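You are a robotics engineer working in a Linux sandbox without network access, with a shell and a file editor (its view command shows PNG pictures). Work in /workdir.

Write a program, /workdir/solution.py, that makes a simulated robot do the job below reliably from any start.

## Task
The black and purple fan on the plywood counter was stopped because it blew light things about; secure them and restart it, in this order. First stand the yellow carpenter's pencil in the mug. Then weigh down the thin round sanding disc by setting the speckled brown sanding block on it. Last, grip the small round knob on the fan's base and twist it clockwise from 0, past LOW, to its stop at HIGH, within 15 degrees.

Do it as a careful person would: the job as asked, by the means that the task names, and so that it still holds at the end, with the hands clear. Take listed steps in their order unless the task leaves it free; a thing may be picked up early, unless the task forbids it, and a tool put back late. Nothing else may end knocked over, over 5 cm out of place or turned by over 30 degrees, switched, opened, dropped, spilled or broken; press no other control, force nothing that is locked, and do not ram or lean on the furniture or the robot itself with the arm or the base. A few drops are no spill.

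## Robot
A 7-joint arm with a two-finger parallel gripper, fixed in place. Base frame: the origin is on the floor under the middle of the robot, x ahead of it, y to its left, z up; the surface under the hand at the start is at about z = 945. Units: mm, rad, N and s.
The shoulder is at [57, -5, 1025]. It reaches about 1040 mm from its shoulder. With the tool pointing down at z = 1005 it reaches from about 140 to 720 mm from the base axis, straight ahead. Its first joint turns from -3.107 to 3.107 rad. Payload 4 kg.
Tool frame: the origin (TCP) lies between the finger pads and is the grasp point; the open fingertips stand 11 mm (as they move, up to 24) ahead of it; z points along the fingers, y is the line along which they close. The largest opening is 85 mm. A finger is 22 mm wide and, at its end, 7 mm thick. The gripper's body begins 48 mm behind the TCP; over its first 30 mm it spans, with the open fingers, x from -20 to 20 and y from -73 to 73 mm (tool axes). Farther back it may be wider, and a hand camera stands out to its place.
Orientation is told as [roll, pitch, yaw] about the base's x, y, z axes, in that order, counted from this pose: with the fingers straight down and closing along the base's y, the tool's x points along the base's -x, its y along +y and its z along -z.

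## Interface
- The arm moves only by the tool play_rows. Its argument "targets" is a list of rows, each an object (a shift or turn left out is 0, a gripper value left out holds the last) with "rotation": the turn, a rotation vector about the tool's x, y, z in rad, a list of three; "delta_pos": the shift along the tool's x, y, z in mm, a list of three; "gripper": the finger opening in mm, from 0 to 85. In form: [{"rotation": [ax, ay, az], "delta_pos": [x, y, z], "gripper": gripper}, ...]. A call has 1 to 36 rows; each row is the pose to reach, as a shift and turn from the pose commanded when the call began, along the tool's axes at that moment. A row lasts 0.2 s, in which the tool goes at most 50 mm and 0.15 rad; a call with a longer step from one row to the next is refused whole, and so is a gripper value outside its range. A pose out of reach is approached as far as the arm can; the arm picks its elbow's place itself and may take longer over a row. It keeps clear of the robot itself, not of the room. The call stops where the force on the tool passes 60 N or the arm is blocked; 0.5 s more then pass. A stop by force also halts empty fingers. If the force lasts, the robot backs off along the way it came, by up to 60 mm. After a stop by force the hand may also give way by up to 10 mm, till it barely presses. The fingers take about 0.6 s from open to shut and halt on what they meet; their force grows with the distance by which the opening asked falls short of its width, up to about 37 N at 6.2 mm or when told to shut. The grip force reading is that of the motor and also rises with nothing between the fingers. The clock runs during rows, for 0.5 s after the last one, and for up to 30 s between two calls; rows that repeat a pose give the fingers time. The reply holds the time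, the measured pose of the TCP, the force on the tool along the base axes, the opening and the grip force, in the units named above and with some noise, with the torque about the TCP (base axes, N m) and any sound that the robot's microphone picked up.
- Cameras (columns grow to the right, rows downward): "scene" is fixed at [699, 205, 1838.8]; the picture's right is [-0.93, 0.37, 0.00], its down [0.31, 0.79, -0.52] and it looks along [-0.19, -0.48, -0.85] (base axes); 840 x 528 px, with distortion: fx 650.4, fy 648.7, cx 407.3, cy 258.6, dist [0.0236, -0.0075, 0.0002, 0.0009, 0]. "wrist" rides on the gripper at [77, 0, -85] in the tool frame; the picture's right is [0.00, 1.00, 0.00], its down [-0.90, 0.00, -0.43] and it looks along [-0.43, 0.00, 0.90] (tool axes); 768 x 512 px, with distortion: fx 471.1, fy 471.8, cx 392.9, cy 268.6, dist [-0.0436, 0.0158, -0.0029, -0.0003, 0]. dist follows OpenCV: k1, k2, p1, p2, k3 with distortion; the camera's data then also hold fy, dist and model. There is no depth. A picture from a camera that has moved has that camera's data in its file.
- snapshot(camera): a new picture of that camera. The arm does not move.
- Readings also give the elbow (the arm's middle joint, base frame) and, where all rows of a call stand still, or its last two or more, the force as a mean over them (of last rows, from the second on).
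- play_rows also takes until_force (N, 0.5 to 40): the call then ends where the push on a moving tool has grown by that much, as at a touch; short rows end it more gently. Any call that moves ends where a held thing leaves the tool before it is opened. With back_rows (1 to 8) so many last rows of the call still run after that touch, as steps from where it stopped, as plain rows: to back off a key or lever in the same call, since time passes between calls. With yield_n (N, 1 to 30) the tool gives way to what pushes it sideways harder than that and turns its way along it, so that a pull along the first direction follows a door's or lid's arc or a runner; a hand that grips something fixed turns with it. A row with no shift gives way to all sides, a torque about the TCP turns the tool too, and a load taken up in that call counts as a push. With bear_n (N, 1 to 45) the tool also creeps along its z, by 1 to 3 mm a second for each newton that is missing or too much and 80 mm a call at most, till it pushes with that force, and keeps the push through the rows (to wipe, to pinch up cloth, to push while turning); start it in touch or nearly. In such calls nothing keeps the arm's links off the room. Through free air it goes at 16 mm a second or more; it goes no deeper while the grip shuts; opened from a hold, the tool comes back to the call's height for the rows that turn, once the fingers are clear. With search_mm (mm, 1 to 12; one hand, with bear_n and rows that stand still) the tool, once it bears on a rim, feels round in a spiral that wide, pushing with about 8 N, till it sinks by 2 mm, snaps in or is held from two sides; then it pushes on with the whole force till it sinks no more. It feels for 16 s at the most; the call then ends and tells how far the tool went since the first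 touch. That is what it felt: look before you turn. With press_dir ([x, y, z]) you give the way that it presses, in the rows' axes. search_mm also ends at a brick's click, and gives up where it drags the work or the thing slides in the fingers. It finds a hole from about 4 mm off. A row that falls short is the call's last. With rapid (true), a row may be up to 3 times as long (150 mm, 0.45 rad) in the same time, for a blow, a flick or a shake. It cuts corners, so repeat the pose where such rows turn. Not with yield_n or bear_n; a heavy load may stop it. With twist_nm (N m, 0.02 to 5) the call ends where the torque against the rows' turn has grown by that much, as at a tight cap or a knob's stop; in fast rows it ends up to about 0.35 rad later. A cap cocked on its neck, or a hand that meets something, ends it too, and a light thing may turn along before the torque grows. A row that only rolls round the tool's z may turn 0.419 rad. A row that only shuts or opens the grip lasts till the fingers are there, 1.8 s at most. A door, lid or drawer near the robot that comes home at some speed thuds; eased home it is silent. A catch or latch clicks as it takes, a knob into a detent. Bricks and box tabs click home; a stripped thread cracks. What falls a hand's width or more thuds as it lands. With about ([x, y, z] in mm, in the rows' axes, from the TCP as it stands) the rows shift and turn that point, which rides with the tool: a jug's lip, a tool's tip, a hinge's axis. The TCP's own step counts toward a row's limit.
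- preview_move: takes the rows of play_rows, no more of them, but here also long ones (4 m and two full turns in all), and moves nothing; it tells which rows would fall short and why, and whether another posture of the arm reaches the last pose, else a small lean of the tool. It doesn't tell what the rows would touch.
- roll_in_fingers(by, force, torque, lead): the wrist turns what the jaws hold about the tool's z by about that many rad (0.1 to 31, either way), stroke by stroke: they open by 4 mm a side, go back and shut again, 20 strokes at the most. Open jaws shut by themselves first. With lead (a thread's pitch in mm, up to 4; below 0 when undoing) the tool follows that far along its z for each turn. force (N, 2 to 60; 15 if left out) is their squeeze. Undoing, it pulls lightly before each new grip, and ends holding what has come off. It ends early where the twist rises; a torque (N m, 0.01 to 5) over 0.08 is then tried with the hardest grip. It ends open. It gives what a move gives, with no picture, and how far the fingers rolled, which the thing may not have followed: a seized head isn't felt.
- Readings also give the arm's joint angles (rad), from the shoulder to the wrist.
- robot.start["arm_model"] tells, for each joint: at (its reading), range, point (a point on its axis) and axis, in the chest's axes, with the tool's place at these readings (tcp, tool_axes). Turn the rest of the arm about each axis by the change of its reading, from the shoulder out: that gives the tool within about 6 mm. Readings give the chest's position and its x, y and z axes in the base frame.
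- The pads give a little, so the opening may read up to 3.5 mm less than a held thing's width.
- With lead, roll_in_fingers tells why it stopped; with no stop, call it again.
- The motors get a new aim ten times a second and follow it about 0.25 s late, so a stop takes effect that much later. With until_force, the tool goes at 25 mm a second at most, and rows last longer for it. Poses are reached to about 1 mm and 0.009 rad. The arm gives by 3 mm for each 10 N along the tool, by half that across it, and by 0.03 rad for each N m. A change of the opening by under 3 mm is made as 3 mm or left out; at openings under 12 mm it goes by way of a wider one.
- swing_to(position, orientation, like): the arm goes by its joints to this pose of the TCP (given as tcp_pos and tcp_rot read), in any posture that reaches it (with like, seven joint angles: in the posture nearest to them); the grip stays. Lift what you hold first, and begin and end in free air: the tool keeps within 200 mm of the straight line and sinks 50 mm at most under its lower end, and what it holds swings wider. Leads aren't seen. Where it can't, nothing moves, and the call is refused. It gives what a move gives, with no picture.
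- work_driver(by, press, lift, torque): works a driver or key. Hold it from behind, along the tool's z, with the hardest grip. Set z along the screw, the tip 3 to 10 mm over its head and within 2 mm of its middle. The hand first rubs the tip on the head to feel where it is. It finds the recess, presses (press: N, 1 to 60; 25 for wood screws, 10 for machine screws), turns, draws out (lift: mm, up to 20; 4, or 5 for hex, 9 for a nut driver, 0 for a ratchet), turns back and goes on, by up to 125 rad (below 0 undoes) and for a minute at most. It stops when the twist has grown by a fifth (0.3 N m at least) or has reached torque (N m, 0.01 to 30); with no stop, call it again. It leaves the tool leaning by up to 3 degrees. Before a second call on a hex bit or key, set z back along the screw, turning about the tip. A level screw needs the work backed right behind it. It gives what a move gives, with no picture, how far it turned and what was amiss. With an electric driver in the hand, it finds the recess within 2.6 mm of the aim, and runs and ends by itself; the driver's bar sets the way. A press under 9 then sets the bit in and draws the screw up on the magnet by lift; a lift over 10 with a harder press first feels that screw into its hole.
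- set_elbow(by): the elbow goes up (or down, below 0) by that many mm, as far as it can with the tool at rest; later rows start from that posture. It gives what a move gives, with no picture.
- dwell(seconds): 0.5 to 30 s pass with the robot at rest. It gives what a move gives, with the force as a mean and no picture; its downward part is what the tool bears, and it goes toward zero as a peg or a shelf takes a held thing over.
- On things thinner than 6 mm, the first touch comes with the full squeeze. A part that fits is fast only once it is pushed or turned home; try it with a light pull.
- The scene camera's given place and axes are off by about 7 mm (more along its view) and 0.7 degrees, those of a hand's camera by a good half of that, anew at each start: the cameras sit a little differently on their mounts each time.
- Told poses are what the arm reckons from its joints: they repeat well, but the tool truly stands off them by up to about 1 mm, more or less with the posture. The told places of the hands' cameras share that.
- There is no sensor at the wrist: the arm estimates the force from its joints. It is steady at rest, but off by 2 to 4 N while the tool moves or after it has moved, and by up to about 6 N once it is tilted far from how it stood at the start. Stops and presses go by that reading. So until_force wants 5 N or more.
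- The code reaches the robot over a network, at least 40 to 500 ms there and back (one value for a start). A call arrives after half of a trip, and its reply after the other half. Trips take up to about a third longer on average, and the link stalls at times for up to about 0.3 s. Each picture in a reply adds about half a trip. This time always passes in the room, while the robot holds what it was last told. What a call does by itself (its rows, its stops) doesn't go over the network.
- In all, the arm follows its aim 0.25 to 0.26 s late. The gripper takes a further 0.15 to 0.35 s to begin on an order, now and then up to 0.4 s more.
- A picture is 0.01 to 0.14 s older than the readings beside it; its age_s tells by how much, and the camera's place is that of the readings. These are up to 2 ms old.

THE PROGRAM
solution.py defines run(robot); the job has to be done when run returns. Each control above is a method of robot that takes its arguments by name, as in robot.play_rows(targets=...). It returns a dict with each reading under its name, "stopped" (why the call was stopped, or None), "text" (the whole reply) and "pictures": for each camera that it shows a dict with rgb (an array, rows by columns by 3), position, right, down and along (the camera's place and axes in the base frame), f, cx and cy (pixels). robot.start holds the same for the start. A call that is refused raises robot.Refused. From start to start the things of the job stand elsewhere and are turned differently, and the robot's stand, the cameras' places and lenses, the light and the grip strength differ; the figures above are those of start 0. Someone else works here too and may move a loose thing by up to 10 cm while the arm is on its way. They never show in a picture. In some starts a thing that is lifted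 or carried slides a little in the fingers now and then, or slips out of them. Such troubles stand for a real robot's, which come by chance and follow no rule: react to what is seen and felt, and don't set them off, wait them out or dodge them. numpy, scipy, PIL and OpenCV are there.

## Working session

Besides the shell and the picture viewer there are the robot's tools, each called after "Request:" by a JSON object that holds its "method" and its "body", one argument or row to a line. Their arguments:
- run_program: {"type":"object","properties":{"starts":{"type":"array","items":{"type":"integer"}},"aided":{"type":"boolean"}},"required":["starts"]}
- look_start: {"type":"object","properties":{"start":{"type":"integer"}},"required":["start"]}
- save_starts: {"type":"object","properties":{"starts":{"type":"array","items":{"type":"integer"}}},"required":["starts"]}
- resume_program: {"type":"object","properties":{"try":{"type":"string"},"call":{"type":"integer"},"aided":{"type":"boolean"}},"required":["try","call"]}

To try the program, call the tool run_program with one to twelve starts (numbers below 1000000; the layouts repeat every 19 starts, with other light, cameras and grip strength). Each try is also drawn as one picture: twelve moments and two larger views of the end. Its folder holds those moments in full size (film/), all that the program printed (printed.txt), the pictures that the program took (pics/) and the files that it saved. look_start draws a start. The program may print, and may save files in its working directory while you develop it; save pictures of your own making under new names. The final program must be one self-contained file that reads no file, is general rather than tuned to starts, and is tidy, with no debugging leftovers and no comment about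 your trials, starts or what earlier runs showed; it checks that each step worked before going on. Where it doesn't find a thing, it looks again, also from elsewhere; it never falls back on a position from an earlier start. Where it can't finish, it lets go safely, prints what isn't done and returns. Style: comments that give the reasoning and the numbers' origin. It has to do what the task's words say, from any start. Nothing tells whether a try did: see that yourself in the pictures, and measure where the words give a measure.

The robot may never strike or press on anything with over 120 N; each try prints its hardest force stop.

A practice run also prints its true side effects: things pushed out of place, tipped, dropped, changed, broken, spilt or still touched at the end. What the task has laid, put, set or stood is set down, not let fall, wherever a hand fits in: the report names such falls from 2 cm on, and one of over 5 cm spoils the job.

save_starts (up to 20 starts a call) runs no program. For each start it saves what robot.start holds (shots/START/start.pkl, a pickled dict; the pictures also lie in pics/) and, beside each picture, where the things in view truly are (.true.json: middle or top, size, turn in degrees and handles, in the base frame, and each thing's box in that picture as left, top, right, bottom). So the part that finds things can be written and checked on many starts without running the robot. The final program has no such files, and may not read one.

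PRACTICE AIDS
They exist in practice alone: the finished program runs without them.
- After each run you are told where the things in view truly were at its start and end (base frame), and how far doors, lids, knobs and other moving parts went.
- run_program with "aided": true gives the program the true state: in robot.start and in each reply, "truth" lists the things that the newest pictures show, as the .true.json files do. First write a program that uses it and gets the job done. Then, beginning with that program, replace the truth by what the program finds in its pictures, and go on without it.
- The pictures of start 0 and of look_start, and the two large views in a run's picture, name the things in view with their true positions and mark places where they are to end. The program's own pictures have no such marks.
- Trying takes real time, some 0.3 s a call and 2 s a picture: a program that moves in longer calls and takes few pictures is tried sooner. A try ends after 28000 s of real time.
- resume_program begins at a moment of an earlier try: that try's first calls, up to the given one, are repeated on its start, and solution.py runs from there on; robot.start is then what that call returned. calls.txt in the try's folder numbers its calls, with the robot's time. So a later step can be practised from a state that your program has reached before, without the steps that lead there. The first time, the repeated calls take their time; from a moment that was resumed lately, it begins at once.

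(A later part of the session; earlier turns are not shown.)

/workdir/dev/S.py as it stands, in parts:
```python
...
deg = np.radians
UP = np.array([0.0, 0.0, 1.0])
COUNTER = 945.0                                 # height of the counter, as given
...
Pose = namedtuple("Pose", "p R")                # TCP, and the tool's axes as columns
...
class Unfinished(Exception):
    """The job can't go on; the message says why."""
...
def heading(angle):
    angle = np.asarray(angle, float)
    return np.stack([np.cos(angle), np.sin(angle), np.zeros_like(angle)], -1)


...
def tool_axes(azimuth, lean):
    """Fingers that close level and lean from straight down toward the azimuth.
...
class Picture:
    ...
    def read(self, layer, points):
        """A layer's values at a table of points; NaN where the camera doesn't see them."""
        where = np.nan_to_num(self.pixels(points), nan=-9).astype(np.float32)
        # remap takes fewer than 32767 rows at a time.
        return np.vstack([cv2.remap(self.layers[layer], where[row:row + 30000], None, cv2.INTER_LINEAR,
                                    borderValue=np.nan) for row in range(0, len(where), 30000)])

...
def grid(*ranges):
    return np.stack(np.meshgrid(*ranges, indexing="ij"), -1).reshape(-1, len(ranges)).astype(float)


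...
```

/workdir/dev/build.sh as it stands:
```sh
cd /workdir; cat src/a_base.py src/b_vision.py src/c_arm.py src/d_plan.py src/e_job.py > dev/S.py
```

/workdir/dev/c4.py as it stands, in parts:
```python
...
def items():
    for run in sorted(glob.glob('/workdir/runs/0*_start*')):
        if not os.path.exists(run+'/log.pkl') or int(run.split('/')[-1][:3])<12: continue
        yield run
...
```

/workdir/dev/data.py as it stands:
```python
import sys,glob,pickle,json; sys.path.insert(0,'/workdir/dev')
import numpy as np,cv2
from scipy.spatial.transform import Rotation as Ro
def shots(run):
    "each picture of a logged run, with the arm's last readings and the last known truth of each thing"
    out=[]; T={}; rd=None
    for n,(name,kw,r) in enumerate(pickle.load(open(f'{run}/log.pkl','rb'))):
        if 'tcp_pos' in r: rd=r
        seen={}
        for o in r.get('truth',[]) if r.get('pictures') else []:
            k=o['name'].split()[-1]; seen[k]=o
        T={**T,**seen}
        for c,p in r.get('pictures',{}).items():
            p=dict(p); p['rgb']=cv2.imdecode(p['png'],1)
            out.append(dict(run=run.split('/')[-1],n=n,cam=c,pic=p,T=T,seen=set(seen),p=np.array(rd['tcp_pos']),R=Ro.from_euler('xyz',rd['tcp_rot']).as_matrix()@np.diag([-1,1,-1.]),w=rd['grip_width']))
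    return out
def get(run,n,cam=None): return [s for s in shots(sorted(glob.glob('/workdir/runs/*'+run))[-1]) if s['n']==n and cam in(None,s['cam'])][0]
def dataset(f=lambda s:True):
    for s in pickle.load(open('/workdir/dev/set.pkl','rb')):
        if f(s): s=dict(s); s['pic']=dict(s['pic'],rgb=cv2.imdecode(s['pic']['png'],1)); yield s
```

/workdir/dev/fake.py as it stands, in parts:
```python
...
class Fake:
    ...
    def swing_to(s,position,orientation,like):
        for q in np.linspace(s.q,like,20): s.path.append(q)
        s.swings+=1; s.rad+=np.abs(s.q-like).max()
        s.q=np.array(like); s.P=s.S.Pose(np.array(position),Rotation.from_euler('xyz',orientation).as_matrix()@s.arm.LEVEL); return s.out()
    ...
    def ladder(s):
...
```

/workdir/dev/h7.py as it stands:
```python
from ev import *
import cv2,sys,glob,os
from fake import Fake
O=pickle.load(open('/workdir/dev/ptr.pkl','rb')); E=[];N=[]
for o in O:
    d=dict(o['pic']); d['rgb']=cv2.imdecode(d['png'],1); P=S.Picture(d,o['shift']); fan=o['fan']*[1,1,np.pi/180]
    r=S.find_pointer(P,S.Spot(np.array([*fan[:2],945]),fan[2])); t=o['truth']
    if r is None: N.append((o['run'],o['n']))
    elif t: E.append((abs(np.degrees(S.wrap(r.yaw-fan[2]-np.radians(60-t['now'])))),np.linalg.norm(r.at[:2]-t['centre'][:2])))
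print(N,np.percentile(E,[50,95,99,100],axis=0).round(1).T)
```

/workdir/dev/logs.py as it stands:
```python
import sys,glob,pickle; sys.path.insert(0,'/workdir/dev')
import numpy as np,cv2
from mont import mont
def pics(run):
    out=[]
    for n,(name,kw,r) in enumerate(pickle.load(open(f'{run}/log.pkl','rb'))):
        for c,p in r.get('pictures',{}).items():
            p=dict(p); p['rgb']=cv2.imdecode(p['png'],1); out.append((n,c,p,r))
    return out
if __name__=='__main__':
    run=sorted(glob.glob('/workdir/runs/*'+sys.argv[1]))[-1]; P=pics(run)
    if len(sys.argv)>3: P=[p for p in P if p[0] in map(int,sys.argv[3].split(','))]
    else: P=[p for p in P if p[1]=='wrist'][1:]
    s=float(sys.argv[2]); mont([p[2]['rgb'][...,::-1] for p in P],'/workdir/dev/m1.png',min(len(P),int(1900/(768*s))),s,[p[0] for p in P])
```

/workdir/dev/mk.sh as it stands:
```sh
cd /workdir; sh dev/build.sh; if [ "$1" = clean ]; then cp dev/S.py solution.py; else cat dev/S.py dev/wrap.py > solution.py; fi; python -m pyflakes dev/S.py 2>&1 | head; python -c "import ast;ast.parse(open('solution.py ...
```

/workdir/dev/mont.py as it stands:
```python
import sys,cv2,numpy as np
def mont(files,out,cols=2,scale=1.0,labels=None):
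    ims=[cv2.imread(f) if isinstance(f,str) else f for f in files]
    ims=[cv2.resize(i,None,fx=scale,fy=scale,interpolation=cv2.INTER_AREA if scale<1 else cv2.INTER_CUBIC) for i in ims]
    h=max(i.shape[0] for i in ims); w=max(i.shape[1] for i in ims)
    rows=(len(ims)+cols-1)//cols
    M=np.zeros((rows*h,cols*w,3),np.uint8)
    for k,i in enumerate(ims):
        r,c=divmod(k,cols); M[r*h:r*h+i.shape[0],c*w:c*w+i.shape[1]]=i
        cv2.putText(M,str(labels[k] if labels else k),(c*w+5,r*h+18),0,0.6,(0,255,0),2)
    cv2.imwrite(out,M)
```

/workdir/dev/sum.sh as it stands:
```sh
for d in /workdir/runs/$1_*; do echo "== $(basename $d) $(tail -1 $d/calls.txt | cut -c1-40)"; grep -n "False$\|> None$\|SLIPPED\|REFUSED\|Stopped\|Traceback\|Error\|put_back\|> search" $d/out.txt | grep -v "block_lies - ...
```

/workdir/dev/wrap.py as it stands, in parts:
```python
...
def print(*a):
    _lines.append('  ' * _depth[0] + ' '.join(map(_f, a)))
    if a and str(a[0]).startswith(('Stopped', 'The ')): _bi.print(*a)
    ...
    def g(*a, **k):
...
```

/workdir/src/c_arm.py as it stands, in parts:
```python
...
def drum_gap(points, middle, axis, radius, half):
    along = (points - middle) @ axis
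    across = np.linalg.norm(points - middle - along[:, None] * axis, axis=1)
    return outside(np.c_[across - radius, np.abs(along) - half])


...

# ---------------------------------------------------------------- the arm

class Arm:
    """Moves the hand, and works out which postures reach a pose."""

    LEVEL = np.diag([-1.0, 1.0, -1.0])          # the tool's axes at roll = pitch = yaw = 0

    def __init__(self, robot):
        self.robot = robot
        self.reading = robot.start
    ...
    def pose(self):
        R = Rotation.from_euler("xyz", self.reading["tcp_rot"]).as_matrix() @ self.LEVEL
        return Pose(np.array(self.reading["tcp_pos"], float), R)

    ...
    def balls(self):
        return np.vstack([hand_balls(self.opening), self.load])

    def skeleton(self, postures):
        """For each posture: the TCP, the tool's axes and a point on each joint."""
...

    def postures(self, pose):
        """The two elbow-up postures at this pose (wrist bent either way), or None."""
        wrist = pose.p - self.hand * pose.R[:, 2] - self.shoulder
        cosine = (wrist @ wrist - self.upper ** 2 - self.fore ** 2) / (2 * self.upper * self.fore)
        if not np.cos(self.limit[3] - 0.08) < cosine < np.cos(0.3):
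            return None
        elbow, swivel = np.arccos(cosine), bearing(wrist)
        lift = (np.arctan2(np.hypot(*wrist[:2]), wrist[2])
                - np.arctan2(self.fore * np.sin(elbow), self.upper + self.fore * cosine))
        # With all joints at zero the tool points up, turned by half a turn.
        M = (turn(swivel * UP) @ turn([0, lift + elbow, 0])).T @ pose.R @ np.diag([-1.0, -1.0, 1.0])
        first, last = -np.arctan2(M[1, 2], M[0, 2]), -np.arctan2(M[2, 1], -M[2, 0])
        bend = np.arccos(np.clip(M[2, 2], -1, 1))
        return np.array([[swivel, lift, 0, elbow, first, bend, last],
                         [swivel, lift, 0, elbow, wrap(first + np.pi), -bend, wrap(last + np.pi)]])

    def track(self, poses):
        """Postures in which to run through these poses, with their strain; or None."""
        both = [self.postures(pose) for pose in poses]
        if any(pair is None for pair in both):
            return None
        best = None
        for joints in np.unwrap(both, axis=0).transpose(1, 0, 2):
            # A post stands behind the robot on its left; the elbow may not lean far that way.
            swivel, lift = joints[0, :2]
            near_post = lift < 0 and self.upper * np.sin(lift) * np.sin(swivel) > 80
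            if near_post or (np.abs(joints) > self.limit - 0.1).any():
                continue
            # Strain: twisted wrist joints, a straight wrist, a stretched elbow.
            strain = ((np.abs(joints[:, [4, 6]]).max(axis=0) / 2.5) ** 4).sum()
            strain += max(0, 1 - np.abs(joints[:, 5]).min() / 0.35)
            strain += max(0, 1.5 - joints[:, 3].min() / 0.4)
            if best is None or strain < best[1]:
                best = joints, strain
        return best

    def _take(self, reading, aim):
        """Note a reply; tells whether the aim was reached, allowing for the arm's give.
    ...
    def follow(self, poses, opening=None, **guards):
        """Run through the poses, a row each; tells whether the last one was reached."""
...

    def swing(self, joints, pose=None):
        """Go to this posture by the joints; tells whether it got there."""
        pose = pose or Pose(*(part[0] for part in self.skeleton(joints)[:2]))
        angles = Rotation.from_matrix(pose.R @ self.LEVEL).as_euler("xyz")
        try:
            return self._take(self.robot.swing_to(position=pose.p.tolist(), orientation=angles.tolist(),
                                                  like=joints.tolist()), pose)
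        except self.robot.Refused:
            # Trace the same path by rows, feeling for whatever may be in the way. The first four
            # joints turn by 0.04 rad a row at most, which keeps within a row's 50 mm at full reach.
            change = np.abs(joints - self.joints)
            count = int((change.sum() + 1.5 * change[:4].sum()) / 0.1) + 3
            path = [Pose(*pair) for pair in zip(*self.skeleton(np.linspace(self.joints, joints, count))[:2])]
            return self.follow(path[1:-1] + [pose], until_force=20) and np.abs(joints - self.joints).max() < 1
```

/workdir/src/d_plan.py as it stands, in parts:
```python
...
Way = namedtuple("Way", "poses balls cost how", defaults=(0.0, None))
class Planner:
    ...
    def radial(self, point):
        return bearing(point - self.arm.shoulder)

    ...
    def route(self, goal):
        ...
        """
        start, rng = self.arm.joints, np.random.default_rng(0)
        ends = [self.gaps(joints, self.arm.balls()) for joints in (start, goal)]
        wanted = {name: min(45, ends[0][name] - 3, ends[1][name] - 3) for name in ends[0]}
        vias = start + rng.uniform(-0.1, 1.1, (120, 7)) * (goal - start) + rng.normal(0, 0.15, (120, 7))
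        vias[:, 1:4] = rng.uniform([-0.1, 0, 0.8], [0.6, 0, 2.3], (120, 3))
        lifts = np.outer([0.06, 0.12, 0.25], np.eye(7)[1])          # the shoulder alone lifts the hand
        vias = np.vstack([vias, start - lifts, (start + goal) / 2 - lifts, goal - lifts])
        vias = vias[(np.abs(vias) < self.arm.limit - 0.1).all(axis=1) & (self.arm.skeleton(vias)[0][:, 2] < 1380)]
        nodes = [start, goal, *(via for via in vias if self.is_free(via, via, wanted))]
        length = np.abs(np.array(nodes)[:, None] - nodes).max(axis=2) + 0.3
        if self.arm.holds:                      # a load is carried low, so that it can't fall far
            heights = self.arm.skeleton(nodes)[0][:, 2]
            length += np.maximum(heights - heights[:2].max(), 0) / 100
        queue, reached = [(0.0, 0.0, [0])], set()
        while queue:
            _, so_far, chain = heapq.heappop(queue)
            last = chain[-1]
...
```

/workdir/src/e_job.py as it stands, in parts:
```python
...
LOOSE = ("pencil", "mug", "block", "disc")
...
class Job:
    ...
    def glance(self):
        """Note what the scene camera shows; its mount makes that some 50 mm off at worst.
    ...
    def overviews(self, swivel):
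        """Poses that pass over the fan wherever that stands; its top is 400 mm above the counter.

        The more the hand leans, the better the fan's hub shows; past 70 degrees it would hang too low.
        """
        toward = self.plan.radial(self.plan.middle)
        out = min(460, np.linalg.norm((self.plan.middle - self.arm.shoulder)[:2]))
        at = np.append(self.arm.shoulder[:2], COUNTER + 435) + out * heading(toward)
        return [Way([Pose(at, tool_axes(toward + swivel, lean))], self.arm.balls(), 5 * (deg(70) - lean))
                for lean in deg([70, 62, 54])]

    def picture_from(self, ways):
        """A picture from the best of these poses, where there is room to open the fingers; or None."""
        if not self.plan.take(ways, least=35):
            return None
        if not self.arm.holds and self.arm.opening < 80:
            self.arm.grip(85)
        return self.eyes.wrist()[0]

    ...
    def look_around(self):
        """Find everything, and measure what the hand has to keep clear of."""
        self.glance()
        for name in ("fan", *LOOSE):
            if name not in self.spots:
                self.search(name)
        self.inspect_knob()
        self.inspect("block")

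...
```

```bash
cd /workdir && python - <<'E'
p='src/c_arm.py'; s=open(p).read()
old='''# ---------------------------------------------------------------- the arm

class Arm:
    """Moves the hand, and works out which postures reach a pose."""

    LEVEL = np.diag([-1.0, 1.0, -1.0])          # the tool's axes at roll = pitch = yaw = 0
'''
new='''# ---------------------------------------------------------------- the arm

class Arm:
    """Moves the hand, and works out which postures reach a pose."""

    LEVEL = np.diag([-1.0, 1.0, -1.0])          # the tool's axes at roll = pitch = yaw = 0
    # The robot's own mast, left of the arm, as measured: the middles of its post and of its head.
    POST, HEAD = np.array([-45.0, 175.0, 1100.0]), np.array([-25.0, 185.0, 1535.0])
'''
assert old in s; s=s.replace(old,new)
old=s[s.index("    def postures(self, pose):"):]
old=old[:old.index('\n')+1]
s=s.replace(old,'''    def mast_gap(self, postures):
        """For each posture, how far the links (27 mm in radius at their slenderest) stay from the mast."""
        p, _, points = self.skeleton(postures)
        corners = np.concatenate([points[:, 1::2], p[:, None]], axis=1)     # shoulder, elbow, wrist, TCP
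        links = np.linspace(corners[:, :-1], corners[:, 1:], 9, axis=1).reshape(-1, 3)
        gaps = np.minimum(drum_gap(links, self.POST, UP, 30, 400), drum_gap(links, self.HEAD, UP, 90, 50))
        return gaps.reshape(len(p), -1).min(axis=1) - 27

'''+old)
old=s[s.index("        best = None\n        for joints in np.unwrap"):s.index("            strain += max(0, 1 - np.abs(joints[:, 5])")]
new='''        best, gap = None, self.mast_gap([pair[0] for pair in both]).min()
        for joints in np.unwrap(both, axis=0).transpose(1, 0, 2):
            if gap < 5 or (np.abs(joints) > self.limit - 0.1).any():
                continue
            # Strain: the mast close by (swing_to may refuse within 45 mm of it),
            # twisted wrist joints, a straight wrist, a stretched elbow.
            strain = 4 * max(0, 1 - gap / 50)
            strain += ((np.abs(joints[:, [4, 6]]).max(axis=0) / 2.5) ** 4).sum()
'''
s=s.replace(old,new)
open(p,'w').write(s)
E
sh dev/mk.sh 2>&1 | tail -1; cd dev; cat > h9.py <<'E'
from ev import *
from fake import Fake
import itertools
R={i:Fake(S,i) for i in (26,1318,1337,1356,2002)}
res=[]
for dl,d3,d4 in itertools.product((-0.1,0,0.1),(-0.4,-0.6,-0.8,-1.0),(-0.3,-0.5,-0.7)):
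    row=[]
    for i,F in R.items():
        q=F.arm.joints; a=q+[0,dl*np.sign(q[1]),d3,d4,0,0,0]; b=a*[1,0,1,0,1,0.15,1]+[0,0,0,0.3,0,0,0]
        path=np.vstack([np.linspace(q,a,15),np.linspace(a,b,15)]); F.path=list(path); g=F.arm.mast_gap(path); p,Rm,pts=F.arm.skeleton(path)
        row.append((g.min()-g[0],g[4],g[14],g[15:].min(),F.ladder()[0],p[:,0].min(),p[:,1].max(),p[:,2].max()))
    r=np.array(row); print((dl,d3,d4),r.min(0)[:6].round(),r.max(0)[6:].round())
E
python h9.py; python - <<'E'
import re
s=open('h7.py').read().replace("elif t: E.append(","elif t and np.linalg.norm(r.at[:2]-t['centre'][:2])>6: print(o['run'],o['n'],o['res'],r,t['centre'],o['fan'])\n    elif t: E.append(")
exec(s)
E
```

```text
1302 dev/S.py
(-0.1, -0.4, -0.3) [ -52.  -30.  -31.  -53.  137. -268.] [ 480. 2004.]
(-0.1, -0.4, -0.5) [ -38.  -30.  -21.  -38.  133. -275.] [ 457. 2004.]
(-0.1, -0.4, -0.7) [ -23.  -28.   -9.  -22.  131. -289.] [ 430. 2004.]
(-0.1, -0.6, -0.3) [ -40.  -25.  -16.  -40.   75. -339.] [ 439. 2004.]
(-0.1, -0.6, -0.5) [ -29.  -24.  -10.  -28.   79. -342.] [ 417. 2004.]
(-0.1, -0.6, -0.7) [ -17.  -22.   -1.  -16.   93. -348.] [ 390. 2004.]
(-0.1, -0.8, -0.3) [ -27.  -19.   -1.  -26.   50. -399.] [ 384. 2004.]
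(-0.1, -0.8, -0.5) [ -18.  -17.    1.  -18.   65. -399.] [ 373. 2004.]
(-0.1, -0.8, -0.7) [  -9.  -19.    6.   -8.   88. -400.] [ 378. 2004.]
(-0.1, -1.0, -0.3) [ -13.  -12.   10.  -12.   77. -450.] [ 371. 2004.]
(-0.1, -1.0, -0.5) [  -7.  -12.    9.   -6.   88. -446.] [ 372. 2004.]
(-0.1, -1.0, -0.7) [  -5.  -15.   11.    1.   87. -440.] [ 375. 2004.]
(0, -0.4, -0.3) [ -47.  -18.    4.  -47.  102. -297.] [ 495. 2004.]
(0, -0.4, -0.5) [ -36.  -17.    8.  -35.   92. -307.] [ 474. 2004.]
(0, -0.4, -0.7) [ -24.  -15.   13.  -22.   83. -322.] [ 448. 2004.]
(0, -0.6, -0.3) [ -36.  -11.   19.  -36.   37. -368.] [ 454. 2004.]
(0, -0.6, -0.5) [ -27.  -11.   17.  -26.   36. -371.] [ 434. 2004.]
(0, -0.6, -0.7) [ -17.  -12.   18.  -16.   47. -380.] [ 408. 2004.]
(0, -0.8, -0.3) [ -24.   -4.   30.  -23.   12. -427.] [ 399. 2004.]
(0, -0.8, -0.5) [ -17.   -5.   25.  -16.   26. -428.] [ 380. 2004.]
(0, -0.8, -0.7) [ -10.   -8.   23.   -8.   47. -431.] [ 380. 2004.]
(0, -1.0, -0.3) [ -10.    2.   38.  -10.   57. -475.] [ 371. 2004.]
(0, -1.0, -0.5) [  -6.   -1.   31.   -5.   62. -475.] [ 372. 2004.]
(0, -1.0, -0.7) [  -3.   -3.   27.    0.   59. -471.] [ 376. 2004.]
(0.1, -0.4, -0.3) [ -44.   -3.   49.  -44.   67. -325.] [ 510. 2004.]
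(0.1, -0.4, -0.5) [ -34.   -3.   47.  -33.   53. -338.] [ 490. 2004.]
(0.1, -0.4, -0.7) [ -24.   -4.   46.  -23.   38. -352.] [ 466. 2004.]
(0.1, -0.6, -0.3) [ -33.    4.   53.  -32.    3. -394.] [ 468. 2004.]
(0.1, -0.6, -0.5) [ -26.    3.   53.  -24.   -1. -401.] [ 449. 2004.]
(0.1, -0.6, -0.7) [ -17.    0.   50.  -16.    5. -410.] [ 425. 2004.]
(0.1, -0.8, -0.3) [ -22.   10.   54.  -21.   -7. -453.] [ 413. 2004.]
(0.1, -0.8, -0.5) [ -16.    7.   54.  -15.   -1. -455.] [ 395. 2004.]
(0.1, -0.8, -0.7) [ -10.    5.   54.   -8.   19. -460.] [ 383. 2004.]
(0.1, -1.0, -0.3) [  -9.   15.   55.   -8.   42. -498.] [ 371. 2004.]
(0.1, -1.0, -0.5) [  -6.   12.   55.   -4.   42. -501.] [ 374. 2004.]
(0.1, -1.0, -0.7) [  -1.    9.   55.    0.   37. -500.] [ 378. 2004.]
024_start15 20 find_pointer -> Spot[ 613.6 -508.2  393.6] Spot(at=array([ 613.55294118, -508.19058824,  945.        ]), yaw=np.float64(6.864256797171234)) [594.0, -512.0, 995.0] [ 604.8 -515.   333.4]
[('015_start99', 7), ('015_start99', 78)] [[1.1 3.1 4.3 5.8]
 [1.6 3.5 4.2 5.4]]
```

```bash
cd /workdir/dev; cat > h9.py <<'E'
from ev import *
from fake import Fake
import itertools
R={i:Fake(S,i) for i in (26,1318,1337,1356,2002)}
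for d1,d3,e,k6 in itertools.product((0.2,0.3),(0,-0.3,-0.6),(0.25,0.4),(1,)):
    row=[]
    for i,F in R.items():
        q=F.arm.joints; a=np.clip(q+[d1,0,d3,0,0,0,0],-3,3); a[3]=e; a[5]*=k6; b=a*[1,0,1,1,1,0.15,1]; c=np.array([1,0,0,e,0,0.3,0])
        path=np.vstack([np.linspace(q,a,15),np.linspace(a,b,15),np.linspace(b,c,15)]); F.path=list(path); g=F.arm.mast_gap(path); p,Rm,pts=F.arm.skeleton(path)
        row.append((g.min()-g[0],g[4],g[14],g[15:30].min(),g[30:].min(),F.ladder()[0],p[:,0].min(),p[:,1].max(),p[:,2].max()))
    r=np.array(row); print((d1,d3,e,k6),r.min(0)[:7].round(),r.max(0)[7:].round())
E
python h9.py; sed -n 1,200p ../runs/024_start15/out.txt | grep -B6 -A3 "613.6" | cut -c1-140; python logs.py 024_start15 0.7 20
```

```text
(0.2, 0, 0.25, 1) [  -9.  -18.   44.    1.   39.  130. -281.] [ 431. 2050.]
(0.2, 0, 0.4, 1) [ -19.  -18.   35.  -21.   19.  139. -258.] [ 467. 2020.]
(0.2, -0.3, 0.25, 1) [  -6.  -11.   50.    8.   39.   70. -370.] [ 386. 2050.]
(0.2, -0.3, 0.4, 1) [ -11.  -10.   45.  -11.   16.   60. -356.] [ 425. 2020.]
(0.2, -0.6, 0.25, 1) [  -5.   -4.   57.   18.   42.   73. -446.] [ 376. 2050.]
(0.2, -0.6, 0.4, 1) [  -3.   -3.   55.    2.   19.   55. -442.] [ 373. 2020.]
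(0.3, 0, 0.25, 1) [  -7.  -15.   53.    7.   39.  108. -318.] [ 399. 2050.]
(0.3, 0, 0.4, 1) [  -8.  -16.   45.  -15.   18.  112. -297.] [ 440. 2020.]
(0.3, -0.3, 0.25, 1) [  -6.   -8.   60.   14.   39.   79. -403.] [ 377. 2050.]
(0.3, -0.3, 0.4, 1) [  -5.   -8.   55.   -5.   16.   60. -392.] [ 387. 2020.]
(0.3, -0.6, 0.25, 1) [  -4.   -1.   66.   23.   42.   78. -472.] [ 373. 2050.]
(0.3, -0.6, 0.4, 1) [  -3.   -1.   64.    8.   19.   80. -470.] [ 371. 2020.]
  # 19 swing t 51.6 [-1.15  0.06  0.06  1.86 -1.16  0.67  1.47]
  take -> Way0.[ 412.8 -425.7 1183.4]
  # 20 wrist
   fit fan [ 604.8 -515.   333.4] 0.34 shown 1.00 err [10.8 -3. ] true yaw None z 995.0
   fit mug [ 526.  -240.9    0. ] 0. shown 0.30 err [  -4.  -140.5] true yaw -78.0 z 992.0
   fit block [ 529.3 -241.4  101.6] 0.06 shown 0.44 err [10.3 13.6] true yaw -79.0 z 960.0
find_pointer -> Spot[ 613.6 -508.2  393.6]
> inspect block
  # 21 swing t 58. [-0.46  0.12 -0.02  1.4  -0.    1.28  0.  ]
  take -> Way0.[ 483.5 -200.5 1168.9]
```

View /workdir/dev/m1.png

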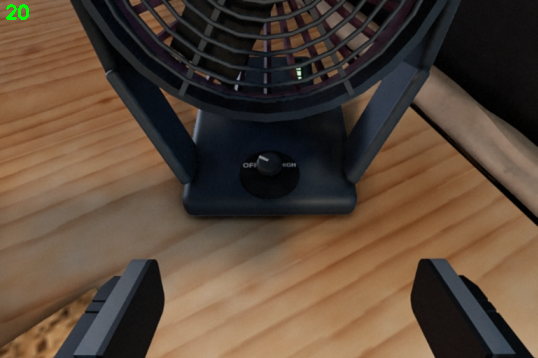

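```bash
cd /workdir && python - <<'E'
p='src/c_arm.py'; s=open(p).read()
old=s[s.index("    def swing(self, joints, pose=None):"):]
new='''    def swing(self, joints, final=None):
        """Go to this posture by the joints; tells whether it got there.

        At the final pose of a route, any other posture will do as well.
        """
        pose = final or Pose(*(part[0] for part in self.skeleton(joints)[:2]))
        angles = Rotation.from_matrix(pose.R @ self.LEVEL).as_euler("xyz")
        try:
            return self._take(self.robot.swing_to(position=pose.p.tolist(), orientation=angles.tolist(),
                                                  like=joints.tolist()), pose)
        except self.robot.Refused:
            # Trace the same path by rows, feeling for whatever may be in the way. The first four
            # joints turn by 0.04 rad a row at most, which keeps within a row's 50 mm at full reach.
            change = np.abs(joints - self.joints)
            count = int((change.sum() + 1.5 * change[:4].sum()) / 0.1) + 3
            path = [Pose(*pair) for pair in zip(*self.skeleton(np.linspace(self.joints, joints, count))[:2])]
            return (self.follow(path[1:-1] + [pose], until_force=20)
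                    and (final is not None or np.abs(joints - self.joints).max() < 1))

    def round_mast(self):
        """Bring an arm that reaches out behind the mast to its front.

        The forearm turns away from the mast as it rises past the head. The arm then
        turns while it stands upright, and folds down, wrist first, 65 degrees from the mast.
        """
        elbow, wrist = self.skeleton(self.joints)[2][0, [3, 5]]
        if elbow[0] > self.POST[0] or wrist[1] < self.POST[1]:
            return
        away = np.clip(self.joints + [0.3, 0, -0.5, 0, 0, 0, 0], -3, 3)
        away[3] = 0.25
        for posture in (away, away * [1, 0, 1, 1, 1, 0.15, 1], [1, 0, 0, 0.25, 0, 0.3, 0],
                        [1, 0, 0, 0.25, 0, 1.8, 0], [1, 0.1, 0, 1.15, 0, 1.9, 0]):
            count = int(np.abs(posture - self.joints).max() / 0.8) + 2      # swing_to wants nearly straight ways
            if not all(self.swing(step) for step in np.linspace(self.joints, posture, count)[1:]):
                raise Unfinished("the arm can't get round the robot's mast")


'''
open(p,'w').write(s.replace(old,new))

p='src/d_plan.py'; s=open(p).read()
old="""        vias = vias[(np.abs(vias) < self.arm.limit - 0.1).all(axis=1) & (self.arm.skeleton(vias)[0][:, 2] < 1380)]
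"""
new="""        vias = vias[(np.abs(vias) < self.arm.limit - 0.1).all(axis=1) & (self.arm.mast_gap(vias) > 40)
                    & (self.arm.skeleton(vias)[0][:, 2] < 1380)]
"""
assert old in s; open(p,'w').write(s.replace(old,new))

p='src/e_job.py'; s=open(p).read()
old=s[s.index("        The more the hand leans, the better"):s.index("    def picture_from")]
new='''        The more the hand leans, the better the fan's hub shows; past 70 degrees it would hang too low.
        Places a little aside or farther out serve where the mast is in the arm's way.
        """
        toward, above = self.plan.radial(self.plan.middle), np.append(self.arm.shoulder[:2], COUNTER + 435)
        return [Way([Pose(above + out * heading(toward + aside), tool_axes(toward + swivel, lean))],
                    self.arm.balls(), 5 * (deg(70) - lean) + 2 * abs(aside) + (out - 460) / 160)
                for lean, aside, out in grid(deg([70, 62, 54]), deg([0, -15, 15]), (460, 540))]

'''
s=s.replace(old,new)
old='''        self.glance()
        for name in ("fan", *LOOSE):'''
new='''        self.glance()
        self.arm.round_mast()
        for name in ("fan", *LOOSE):'''
assert old in s; s=s.replace(old,new)
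open(p,'w').write(s)
E
sh dev/mk.sh 2>&1 | tail -1; cat dev/all19.py; cat dev/g4.py | head -30
```

```text
1325 dev/S.py
from data import *
from mont import mont
ims=[];lab=[]
for s in dataset(lambda s:s['cam']=='scene' and s['run'].startswith('shot') and int(s['run'][4:])<20):
    ims.append(s['pic']['rgb'][...,::-1]); lab.append(s['run'])
mont(ims,'dev/m1.png',4,.58,lab)
import collections
for s in dataset(lambda s:s['cam']=='scene' and s['run'].startswith('shot') and int(s['run'][4:])<19):
    print(s['run'],s['p'].round(),np.round(s['pic']['position']),{k:(v['centre'][:2],v.get('yaw')) for k,v in s['T'].items()})
from ev import *
from fake import Fake
from multiprocessing import Pool
def one(i):
    R=Fake(S,i); T={o['name'].split()[-1]:o for o in R.T}; sp={n:truth({'T':T},n) for n in S.LOOKS}
    job=S.Job(R); job.plan.middle=np.median([sp[n].at for n in S.LOOKS],0); job.spots.update(sp); arm=job.arm; out=[i]
    def carry(ways,**k):
        R.path=[]; n=R.swings; way=job.plan.take(ways,**k); P,Rm,_=arm.skeleton(np.array(R.path))
        z=((P[:,None]+arm.load[:,:3]@Rm.transpose(0,2,1))[...,2]-arm.load[:,3]).min(1)-945
        rng=np.random.default_rng(1); m=sp['mug']; hit=0
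        for _ in range(60):
            job.spots['mug']=S.Spot(m.at+rng.uniform(50,100)*S.heading(rng.uniform(0,7)),m.yaw); B=arm.balls(); Q=np.array(R.path); G=job.plan.gaps
            hit+=G(Q[::2],B)['mug']<0 and G(Q[:1],B)['mug']>0 and G(Q[-1:],B)['mug']>0
        job.spots['mug']=m
        return way,f"hits {hit} swings {R.swings-n} low-point z {z.min():.0f}..{z.max():.0f}"
    job.plan.take(job.views('pencil',330),least=35)
    way=job.plan.take([job.pencil_grasp(sp['pencil'],*h) for h in S.grid((0,np.pi),S.deg([15,25,33,42,50]),(36,27))],least=2)
    arm.move(way.poses[-1]); arm.grip(36); arm.grip(0); lean=way.how[1]
    job.take_hold(S.Hold([-11,0,S.fingertip(15)]+2.5*S.pad_direction(lean-np.pi/2),lean,118)); arm.move(S.raised(way.poses[-1],70))
    way,t=carry([job.pencil_drop(*h) for h in S.deg(S.grid(range(0,360,15),(10,18)))],least=1); out.append('pencil '+t)
    arm.grip(85); job.plan.pencil_lean=S.bearing(-way.poses[0].R@S.pad_direction(lean)); job.plan.take(job.views('block',330),least=35)
    ways,drops=job.plan_block(); way=job.plan.take(ways,ignore=['block']); arm.move(way.poses[-1]); arm.grip(0)
    arm.load=job.block_balls(*way.how[1:]); del job.spots['block']; arm.move(S.raised(way.poses[-1],60))
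    out.append('block '+carry(drops(*way.how[1:]))[1]); return out
for r in Pool(2).map(one,range(19)): print(*r,sep=' | ')
```

Request:
{"method": "run_program", "body": {
  "starts": [26,1356,406,407],
  "aided": true
}}

```text
start 26: the program ran to its end; ended at 365 s after 147 calls; force stops 0; side effects: none; picture: runs/037_start26/film.png
truly, at the start (base frame, mm): carpenter pencil middle [370.0, 467.0, 948.0], turned -90.0 degrees; mug middle [303.0, 477.0, 992.0], turned -94.0 degrees; sanding block middle [171.0, 586.0, 960.0], turned 89.0 degrees; spare sanding disc middle [35.0, 781.0, 946.0], turned 42.0 degrees; jobsite fan speed dial middle [562.0, 714.0, 995.0], turned to 0.0 degrees (shut 0.0, open 120.0)
truly, at the end (base frame, mm): carpenter pencil middle [274.0, 546.0, 1015.0], turned 21.0 degrees; mug middle [260.0, 524.0, 992.0], turned -95.0 degrees; sanding block middle [38.0, 783.0, 962.0], turned 106.0 degrees; spare sanding disc middle [35.0, 781.0, 946.0], turned 42.0 degrees; jobsite fan speed dial middle [562.0, 714.0, 995.0], turned to 120.0 degrees (shut 0.0, open 120.0)
truly, parts that move: jobsite fan speed dial turns from 0 (shut) to 120 (open) degrees: 0 at the start, 0 to 120 on the way, 120 at the end; jobsite fan rotor turns from 0 (shut) to 360 (open) degrees: 0 at the start, 0 to 240380 on the way, 240380 at the end; jobsite fan head turns from -20 (shut) to 60 (open) degrees: 27 at the start, 27 to 27.2 on the way, 27.2 at the end; jobsite fan battery release catch turns from 0 (shut) to 14 (open) degrees: -0 at the start, -0 to -0 on the way, -0 at the end
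The block has slipped from the fingers; looking for it again.

start 1356: the program ran to its end; ended at 257 s after 118 calls; force stops 0; side effects: none; picture: runs/037_start1356/film.png
truly, at the start (base frame, mm): carpenter pencil middle [370.0, 467.0, 948.0], turned -90.0 degrees; mug middle [303.0, 477.0, 992.0], turned -94.0 degrees; sanding block middle [171.0, 586.0, 960.0], turned 89.0 degrees; spare sanding disc middle [35.0, 781.0, 946.0], turned 42.0 degrees; jobsite fan speed dial middle [562.0, 714.0, 995.0], turned to 0.0 degrees (shut 0.0, open 120.0)
truly, at the end (base frame, mm): carpenter pencil middle [326.0, 494.0, 1021.0], turned -6.0 degrees; mug middle [303.0, 477.0, 992.0], turned -94.0 degrees; sanding block middle [35.0, 785.0, 962.0], turned 106.0 degrees; spare sanding disc middle [35.0, 781.0, 946.0], turned 42.0 degrees; jobsite fan speed dial middle [564.0, 714.0, 995.0], turned to 120.0 degrees (shut 0.0, open 120.0)
truly, parts that move: jobsite fan speed dial turns from 0 (shut) to 120 (open) degrees: 0 at the start, 0 to 120 on the way, 120 at the end; jobsite fan rotor turns from 0 (shut) to 360 (open) degrees: 0 at the start, 0 to 226979 on the way, 226979 at the end; jobsite fan head turns from -20 (shut) to 60 (open) degrees: 27 at the start, 27 to 27.2 on the way, 27.2 at the end; jobsite fan battery release catch turns from 0 (shut) to 14 (open) degrees: -0 at the start, -0 to -0 on the way, -0 at the end

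start 406: the program ran to its end; ended at 235 s after 115 calls; force stops 0; side effects: none; picture: runs/037_start406/film.png
truly, at the start (base frame, mm): carpenter pencil middle [370.0, 467.0, 948.0], turned -90.0 degrees; mug middle [303.0, 477.0, 992.0], turned -94.0 degrees; sanding block middle [171.0, 586.0, 960.0], turned 89.0 degrees; spare sanding disc middle [35.0, 781.0, 946.0], turned 42.0 degrees; jobsite fan speed dial middle [562.0, 714.0, 995.0], turned to 0.0 degrees (shut 0.0, open 120.0)
truly, at the end (base frame, mm): carpenter pencil middle [325.0, 490.0, 1021.0], turned -13.0 degrees; mug middle [303.0, 477.0, 992.0], turned -94.0 degrees; sanding block middle [36.0, 782.0, 962.0], turned 106.0 degrees; spare sanding disc middle [35.0, 781.0, 946.0], turned 42.0 degrees; jobsite fan speed dial middle [563.0, 714.0, 995.0], turned to 120.0 degrees (shut 0.0, open 120.0)
truly, parts that move: jobsite fan speed dial turns from 0 (shut) to 120 (open) degrees: 0 at the start, 0 to 120 on the way, 120 at the end; jobsite fan rotor turns from 0 (shut) to 360 (open) degrees: 0 at the start, 0 to 228478 on the way, 228478 at the end; jobsite fan head turns from -20 (shut) to 60 (open) degrees: 27 at the start, 27 to 27.2 on the way, 27.2 at the end; peninsula far cabinet top drawer slides from 0 (shut) to 410 (open) mm: 0 at the start, 0 to 0 on the way, 0 at the end; jobsite fan battery release catch turns from 0 (shut) to 14 (open) degrees: -0 at the start, -0 to -0 on the way, -0 at the end

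start 407: the program ran to its end; ended at 237 s after 103 calls; force stops 0; side effects: none; picture: runs/037_start407/film.png
truly, at the start (base frame, mm): carpenter pencil middle [326.0, -318.0, 948.0], turned -68.0 degrees; mug middle [392.0, -107.0, 992.0], turned -71.0 degrees; sanding block middle [456.0, -326.0, 960.0], turned 46.0 degrees; spare sanding disc middle [601.0, -208.0, 946.0], turned -174.0 degrees; jobsite fan speed dial middle [555.0, -562.0, 995.0], turned to 0.0 degrees (shut 0.0, open 120.0)
truly, at the end (base frame, mm): carpenter pencil middle [397.0, -69.0, 1031.0], turned -120.0 degrees; mug middle [392.0, -107.0, 992.0], turned -71.0 degrees; sanding block middle [603.0, -208.0, 962.0], turned -6.0 degrees; spare sanding disc middle [601.0, -208.0, 946.0], turned -174.0 degrees; jobsite fan speed dial middle [555.0, -562.0, 995.0], turned to 120.0 degrees (shut 0.0, open 120.0); jobsite fan rotor middle [606.0, -589.0, 1201.0], turned to 247570.4 degrees (shut 0.0, open 360.0); jobsite fan head middle [613.0, -593.0, 1197.0], turned to 27.3 degrees (shut -20.0, open 60.0)
truly, parts that move: jobsite fan speed dial turns from 0 (shut) to 120 (open) degrees: 0 at the start, 0 to 120 on the way, 120 at the end; jobsite fan rotor turns from 0 (shut) to 360 (open) degrees: 0 at the start, 0 to 247570 on the way, 247570 at the end; jobsite fan head turns from -20 (shut) to 60 (open) degrees: 27 at the start, 27 to 27.3 on the way, 27.3 at the end; jobsite fan battery release catch turns from 0 (shut) to 14 (open) degrees: -0 at the start, -0 to -0 on the way, -0 at the end
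```

```bash
cd /workdir; sh dev/sum.sh 037; grep -v "camera_error\|fit fan\|find_pointer" runs/037_start26/out.txt | cut -c1-130 | sed -n 7,100p
```

```text
== 037_start1356 117 257.0 s swing_to
16:REFUSED swing_to it found no way there; nothing moved from [ 1.41 -0. 0.42 0.24 -0.01 1.81 0. ] to [ 1.21 0.05 0.21 0.7 -0.01 1.86 0. ] [ 268.7 335.4 1411.1];18:> search pencil;

== 037_start26 147 365.1 s swing_to
73: is_at mug -> False;74:insert_pencil -> False;138: SLIPPED;

== 037_start406 115 235.0 s swing_to
7:> search fan;102:pick_block -> False;

== 037_start407 103 236.8 s swing_to

# 3 swing t 8.9 [-0.21 -0.33 -1.98  0.23  2.42 -1.5  -1.43]
# 4 swing t 11.6 [-0.13 -0.17 -1.92  0.27  2.42 -0.89 -1.41]
# 5 swing t 14.4 [-0.06 -0.   -2.01  0.25  2.59 -0.3  -1.44]
# 6 swing t 17.6 [-0.17  0.01 -1.87  0.25  1.9  -0.17 -1.03]
# 7 swing t 21.1 [-0.13  0.01 -1.59  0.25  1.42 -0.02 -0.86]
# 8 swing t 24.9 [ 0.09  0.02 -1.22  0.25  0.77  0.14 -0.41]
# 9 swing t 29. [ 0.4   0.02 -0.67  0.24  0.09  0.3  -0.02]
# 10 swing t 32.4 [ 0.41  0.02 -0.66  0.24  0.09  1.05 -0.02]
# 11 swing t 35.6 [ 0.39  0.01 -0.64  0.25  0.03  1.79 -0.  ]
# 12 swing t 37.9 [ 0.67  0.06 -0.35  0.7   0.02  1.84 -0.01]
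# 13 swing t 40.1 [ 0.92  0.1  -0.09  1.15  0.01  1.89 -0.02]
> inspect fan
  # 14 swing t 45.8 [ 0.79  0.23 -0.02  1.65 -0.84  0.35  0.96]
  take -> Way0.[ 458.6  522.5 1183.4]
  # 15 wrist
   fit block [ 31.8 528.9   0. ] 0. shown 0.00 err [-139.2  -57.1] true yaw 89.0 z 960.0
   fit mug [403.6 576.2   0. ] 0. shown 0.45 err [99.3 80.3] true yaw -94.0 z 992.0
> inspect block
  # 16 swing t 51.6 [ 1.17  0.4  -0.04  1.02 -0.22  1.46  0.76]
  take -> Way0.[ 190.   538.7 1168.9]
  # 17 wrist
   fit block [173.7 588.1  88.7] 0.42 shown 1.00 err [2.65 2.09] true yaw 89.0 z 960.0
   fit mug [306.3 494.    0. ] 0.07 shown 0.50 err [ 2.02 -1.98] true yaw -94.0 z 992.0
> inspect mug
  # 18 swing t 56.2 [ 1.14  0.19  0.03  1.31 -0.01  1.29  0.01]
  take -> Way0.[ 279.5  449.8 1168.9]
  # 19 wrist
   fit mug [306.8 495.    0. ] 0.41 shown 1.00 err [ 2.46 -0.97] true yaw -94.0 z 992.0
   fit block [169.3 585.2  87.7] 0.29 shown 1.00 err [-1.67 -0.84] true yaw 89.0 z 960.0
find_standing_pencil -> None
> pick_pencil
  > inspect pencil
    # 20 swing t 58.9 [ 0.99  0.22  0.01  1.27 -0.01  1.3   0.01]
    take -> Way0.[ 340.8  425.4 1168.9]
    # 21 wrist
     fit pencil [372.3 467.   90. ] 0.99 shown 1.00 err [2.29 0.02] true yaw -90.0 z 948.0
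     fit block [166.9 587.7  86.6] 0.16 shown 0.71 err [-4.15  1.67] true yaw 89.0 z 960.0
     fit mug [305.4 495.9   0. ] 0.45 shown 1.00 err [ 1.1  -0.07] true yaw -94.0 z 992.0
  # 22 swing t 65.9 [ 0.52  0.21  0.    1.88 -0.88  0.86  1.58]
  take -> Way[ 0.   0.7 27. ][ 372.3  386.1 1051.6]
  # 23 grip 27.6 [1.9 0.4 1. ]
  # 24 wrist
   fit pencil [371.8 467.7  90. ] 1. shown 1.00 err [1.83 0.67] true yaw -90.0 z 948.0
  close_in pencil -> Way[ 0.   0.7 27. ][ 371.8  386.7 1051.6]
  # 27 wrist
   fit pencil [370.6 467.1  90. ] 1. shown 1.00 err [0.61 0.05] true yaw -90.0 z 948.0
  is_at pencil -> True
  # 28 play_rows t 78.6 z 970. stopped in row 13: the force on the tool changed by as much  []
  # 31 grip 15.2 [2.1 0.3 2.1]
> insert_pencil
  # 33 swing t 87.7 [ 0.56  0.25 -0.07  1.54 -0.66  0.93  1.71]
  # 34 swing t 91.4 [ 1.03  0.13 -0.03  1.24  0.22  1.49  1.31]
  # 35 swing t 94.1 [1.46 0.64 0.01 0.6  0.7  1.92 1.67]
  take -> Way0.[ 306.3  495.1 1222.9]
  # 36 wrist
  find_held_pencil -> Hold[ 50.2 123.2]
  # 40 wrist
   fit mug [260.7 542.5 285. ] 0.13 shown 0.35 err [-0.99 -0.46] true yaw -95.0 z 992.0
  is_at mug -> False
insert_pencil -> False
> inspect mug
  # 42 swing t 108.8 [ 1.11  0.35 -0.03  0.86  0.32  1.66  1.01]
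  # 43 swing t 111.8 [ 0.77  0.28  0.02  1.19 -0.13  1.35  0.36]
  take -> Way0.[ 420.2  389.7 1168.9]
  # 44 wrist
   fit mug [262.9 542.1   0. ] 0.21 shown 0.45 err [ 1.21 -0.84] true yaw -95.0 z 992.0
  # 45 swing t 115.9 [ 0.85  0.1   0.01  1.02  0.11  1.69 -0.3 ]
  take -> Way0.[ 367.2  296.8 1288.9]
  # 46 wrist
   fit mug [265.3 539.9   0. ] 0.32 shown 1.00 err [ 3.69 -3.02] true yaw -95.0 z 992.0
   fit block [179.3 585.   89.1] 0.14 shown 0.71 err [ 8.3 -1. ] true yaw 89.0 z 960.0
  # 47 swing t 119.9 [ 0.85  0.35 -0.03  1.1  -0.1   1.37  0.33]
  take -> Way0.[ 388.6  446.3 1168.9]
  # 48 wrist
   fit mug [263.1 542.2   0. ] 0.46 shown 1.00 err [ 1.4  -0.75] true yaw -95.0 z 992.0
   fit block [156.4 587.2  79.8] 0.07 shown 0.52 err [-14.6   1.2] true yaw 89.0 z 960.0
> insert_pencil
  # 49 swing t 124.6 [ 1.14  0.38 -0.05  0.88  0.21  1.55  1.19]
  # 50 swing t 128.2 [ 1.45  0.53 -0.02  0.67  0.5   1.72  2.07]
  take -> Way0.[ 265.3  542.8 1230.9]
  # 51 wrist
  find_held_pencil -> Hold[ 51.8 124.2]
  # 55 wrist
   fit mug [261.4 542.3 280. ] 0.21 shown 0.50 err [-0.25 -0.61] true yaw -95.0 z 992.0
  is_at mug -> True
  # 56 play_rows t 143.4 z 1082.9 stopped in row 29: the force on the tool changed by as much  []
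  # 58 play_rows t 146.5 z 1082.7 stopped in row 5: the force on the tool changed by as much a []
  # 59 grip 36. [1.2 1.5 0. ]
> inspect mug
  # 61 swing t 157.8 [ 1.22  0.28  0.01  1.19 -0.01  1.32  0.01]
  take -> Way0.[ 247.8  501.3 1168.9]
  # 62 grip 85.2 [ 1.5 -0.1  0.4]
  # 63 wrist
   fit mug [264.4 541.4   0. ] 0.35 shown 1.00 err [ 2.79 -1.52] true yaw -95.0 z 992.0
```

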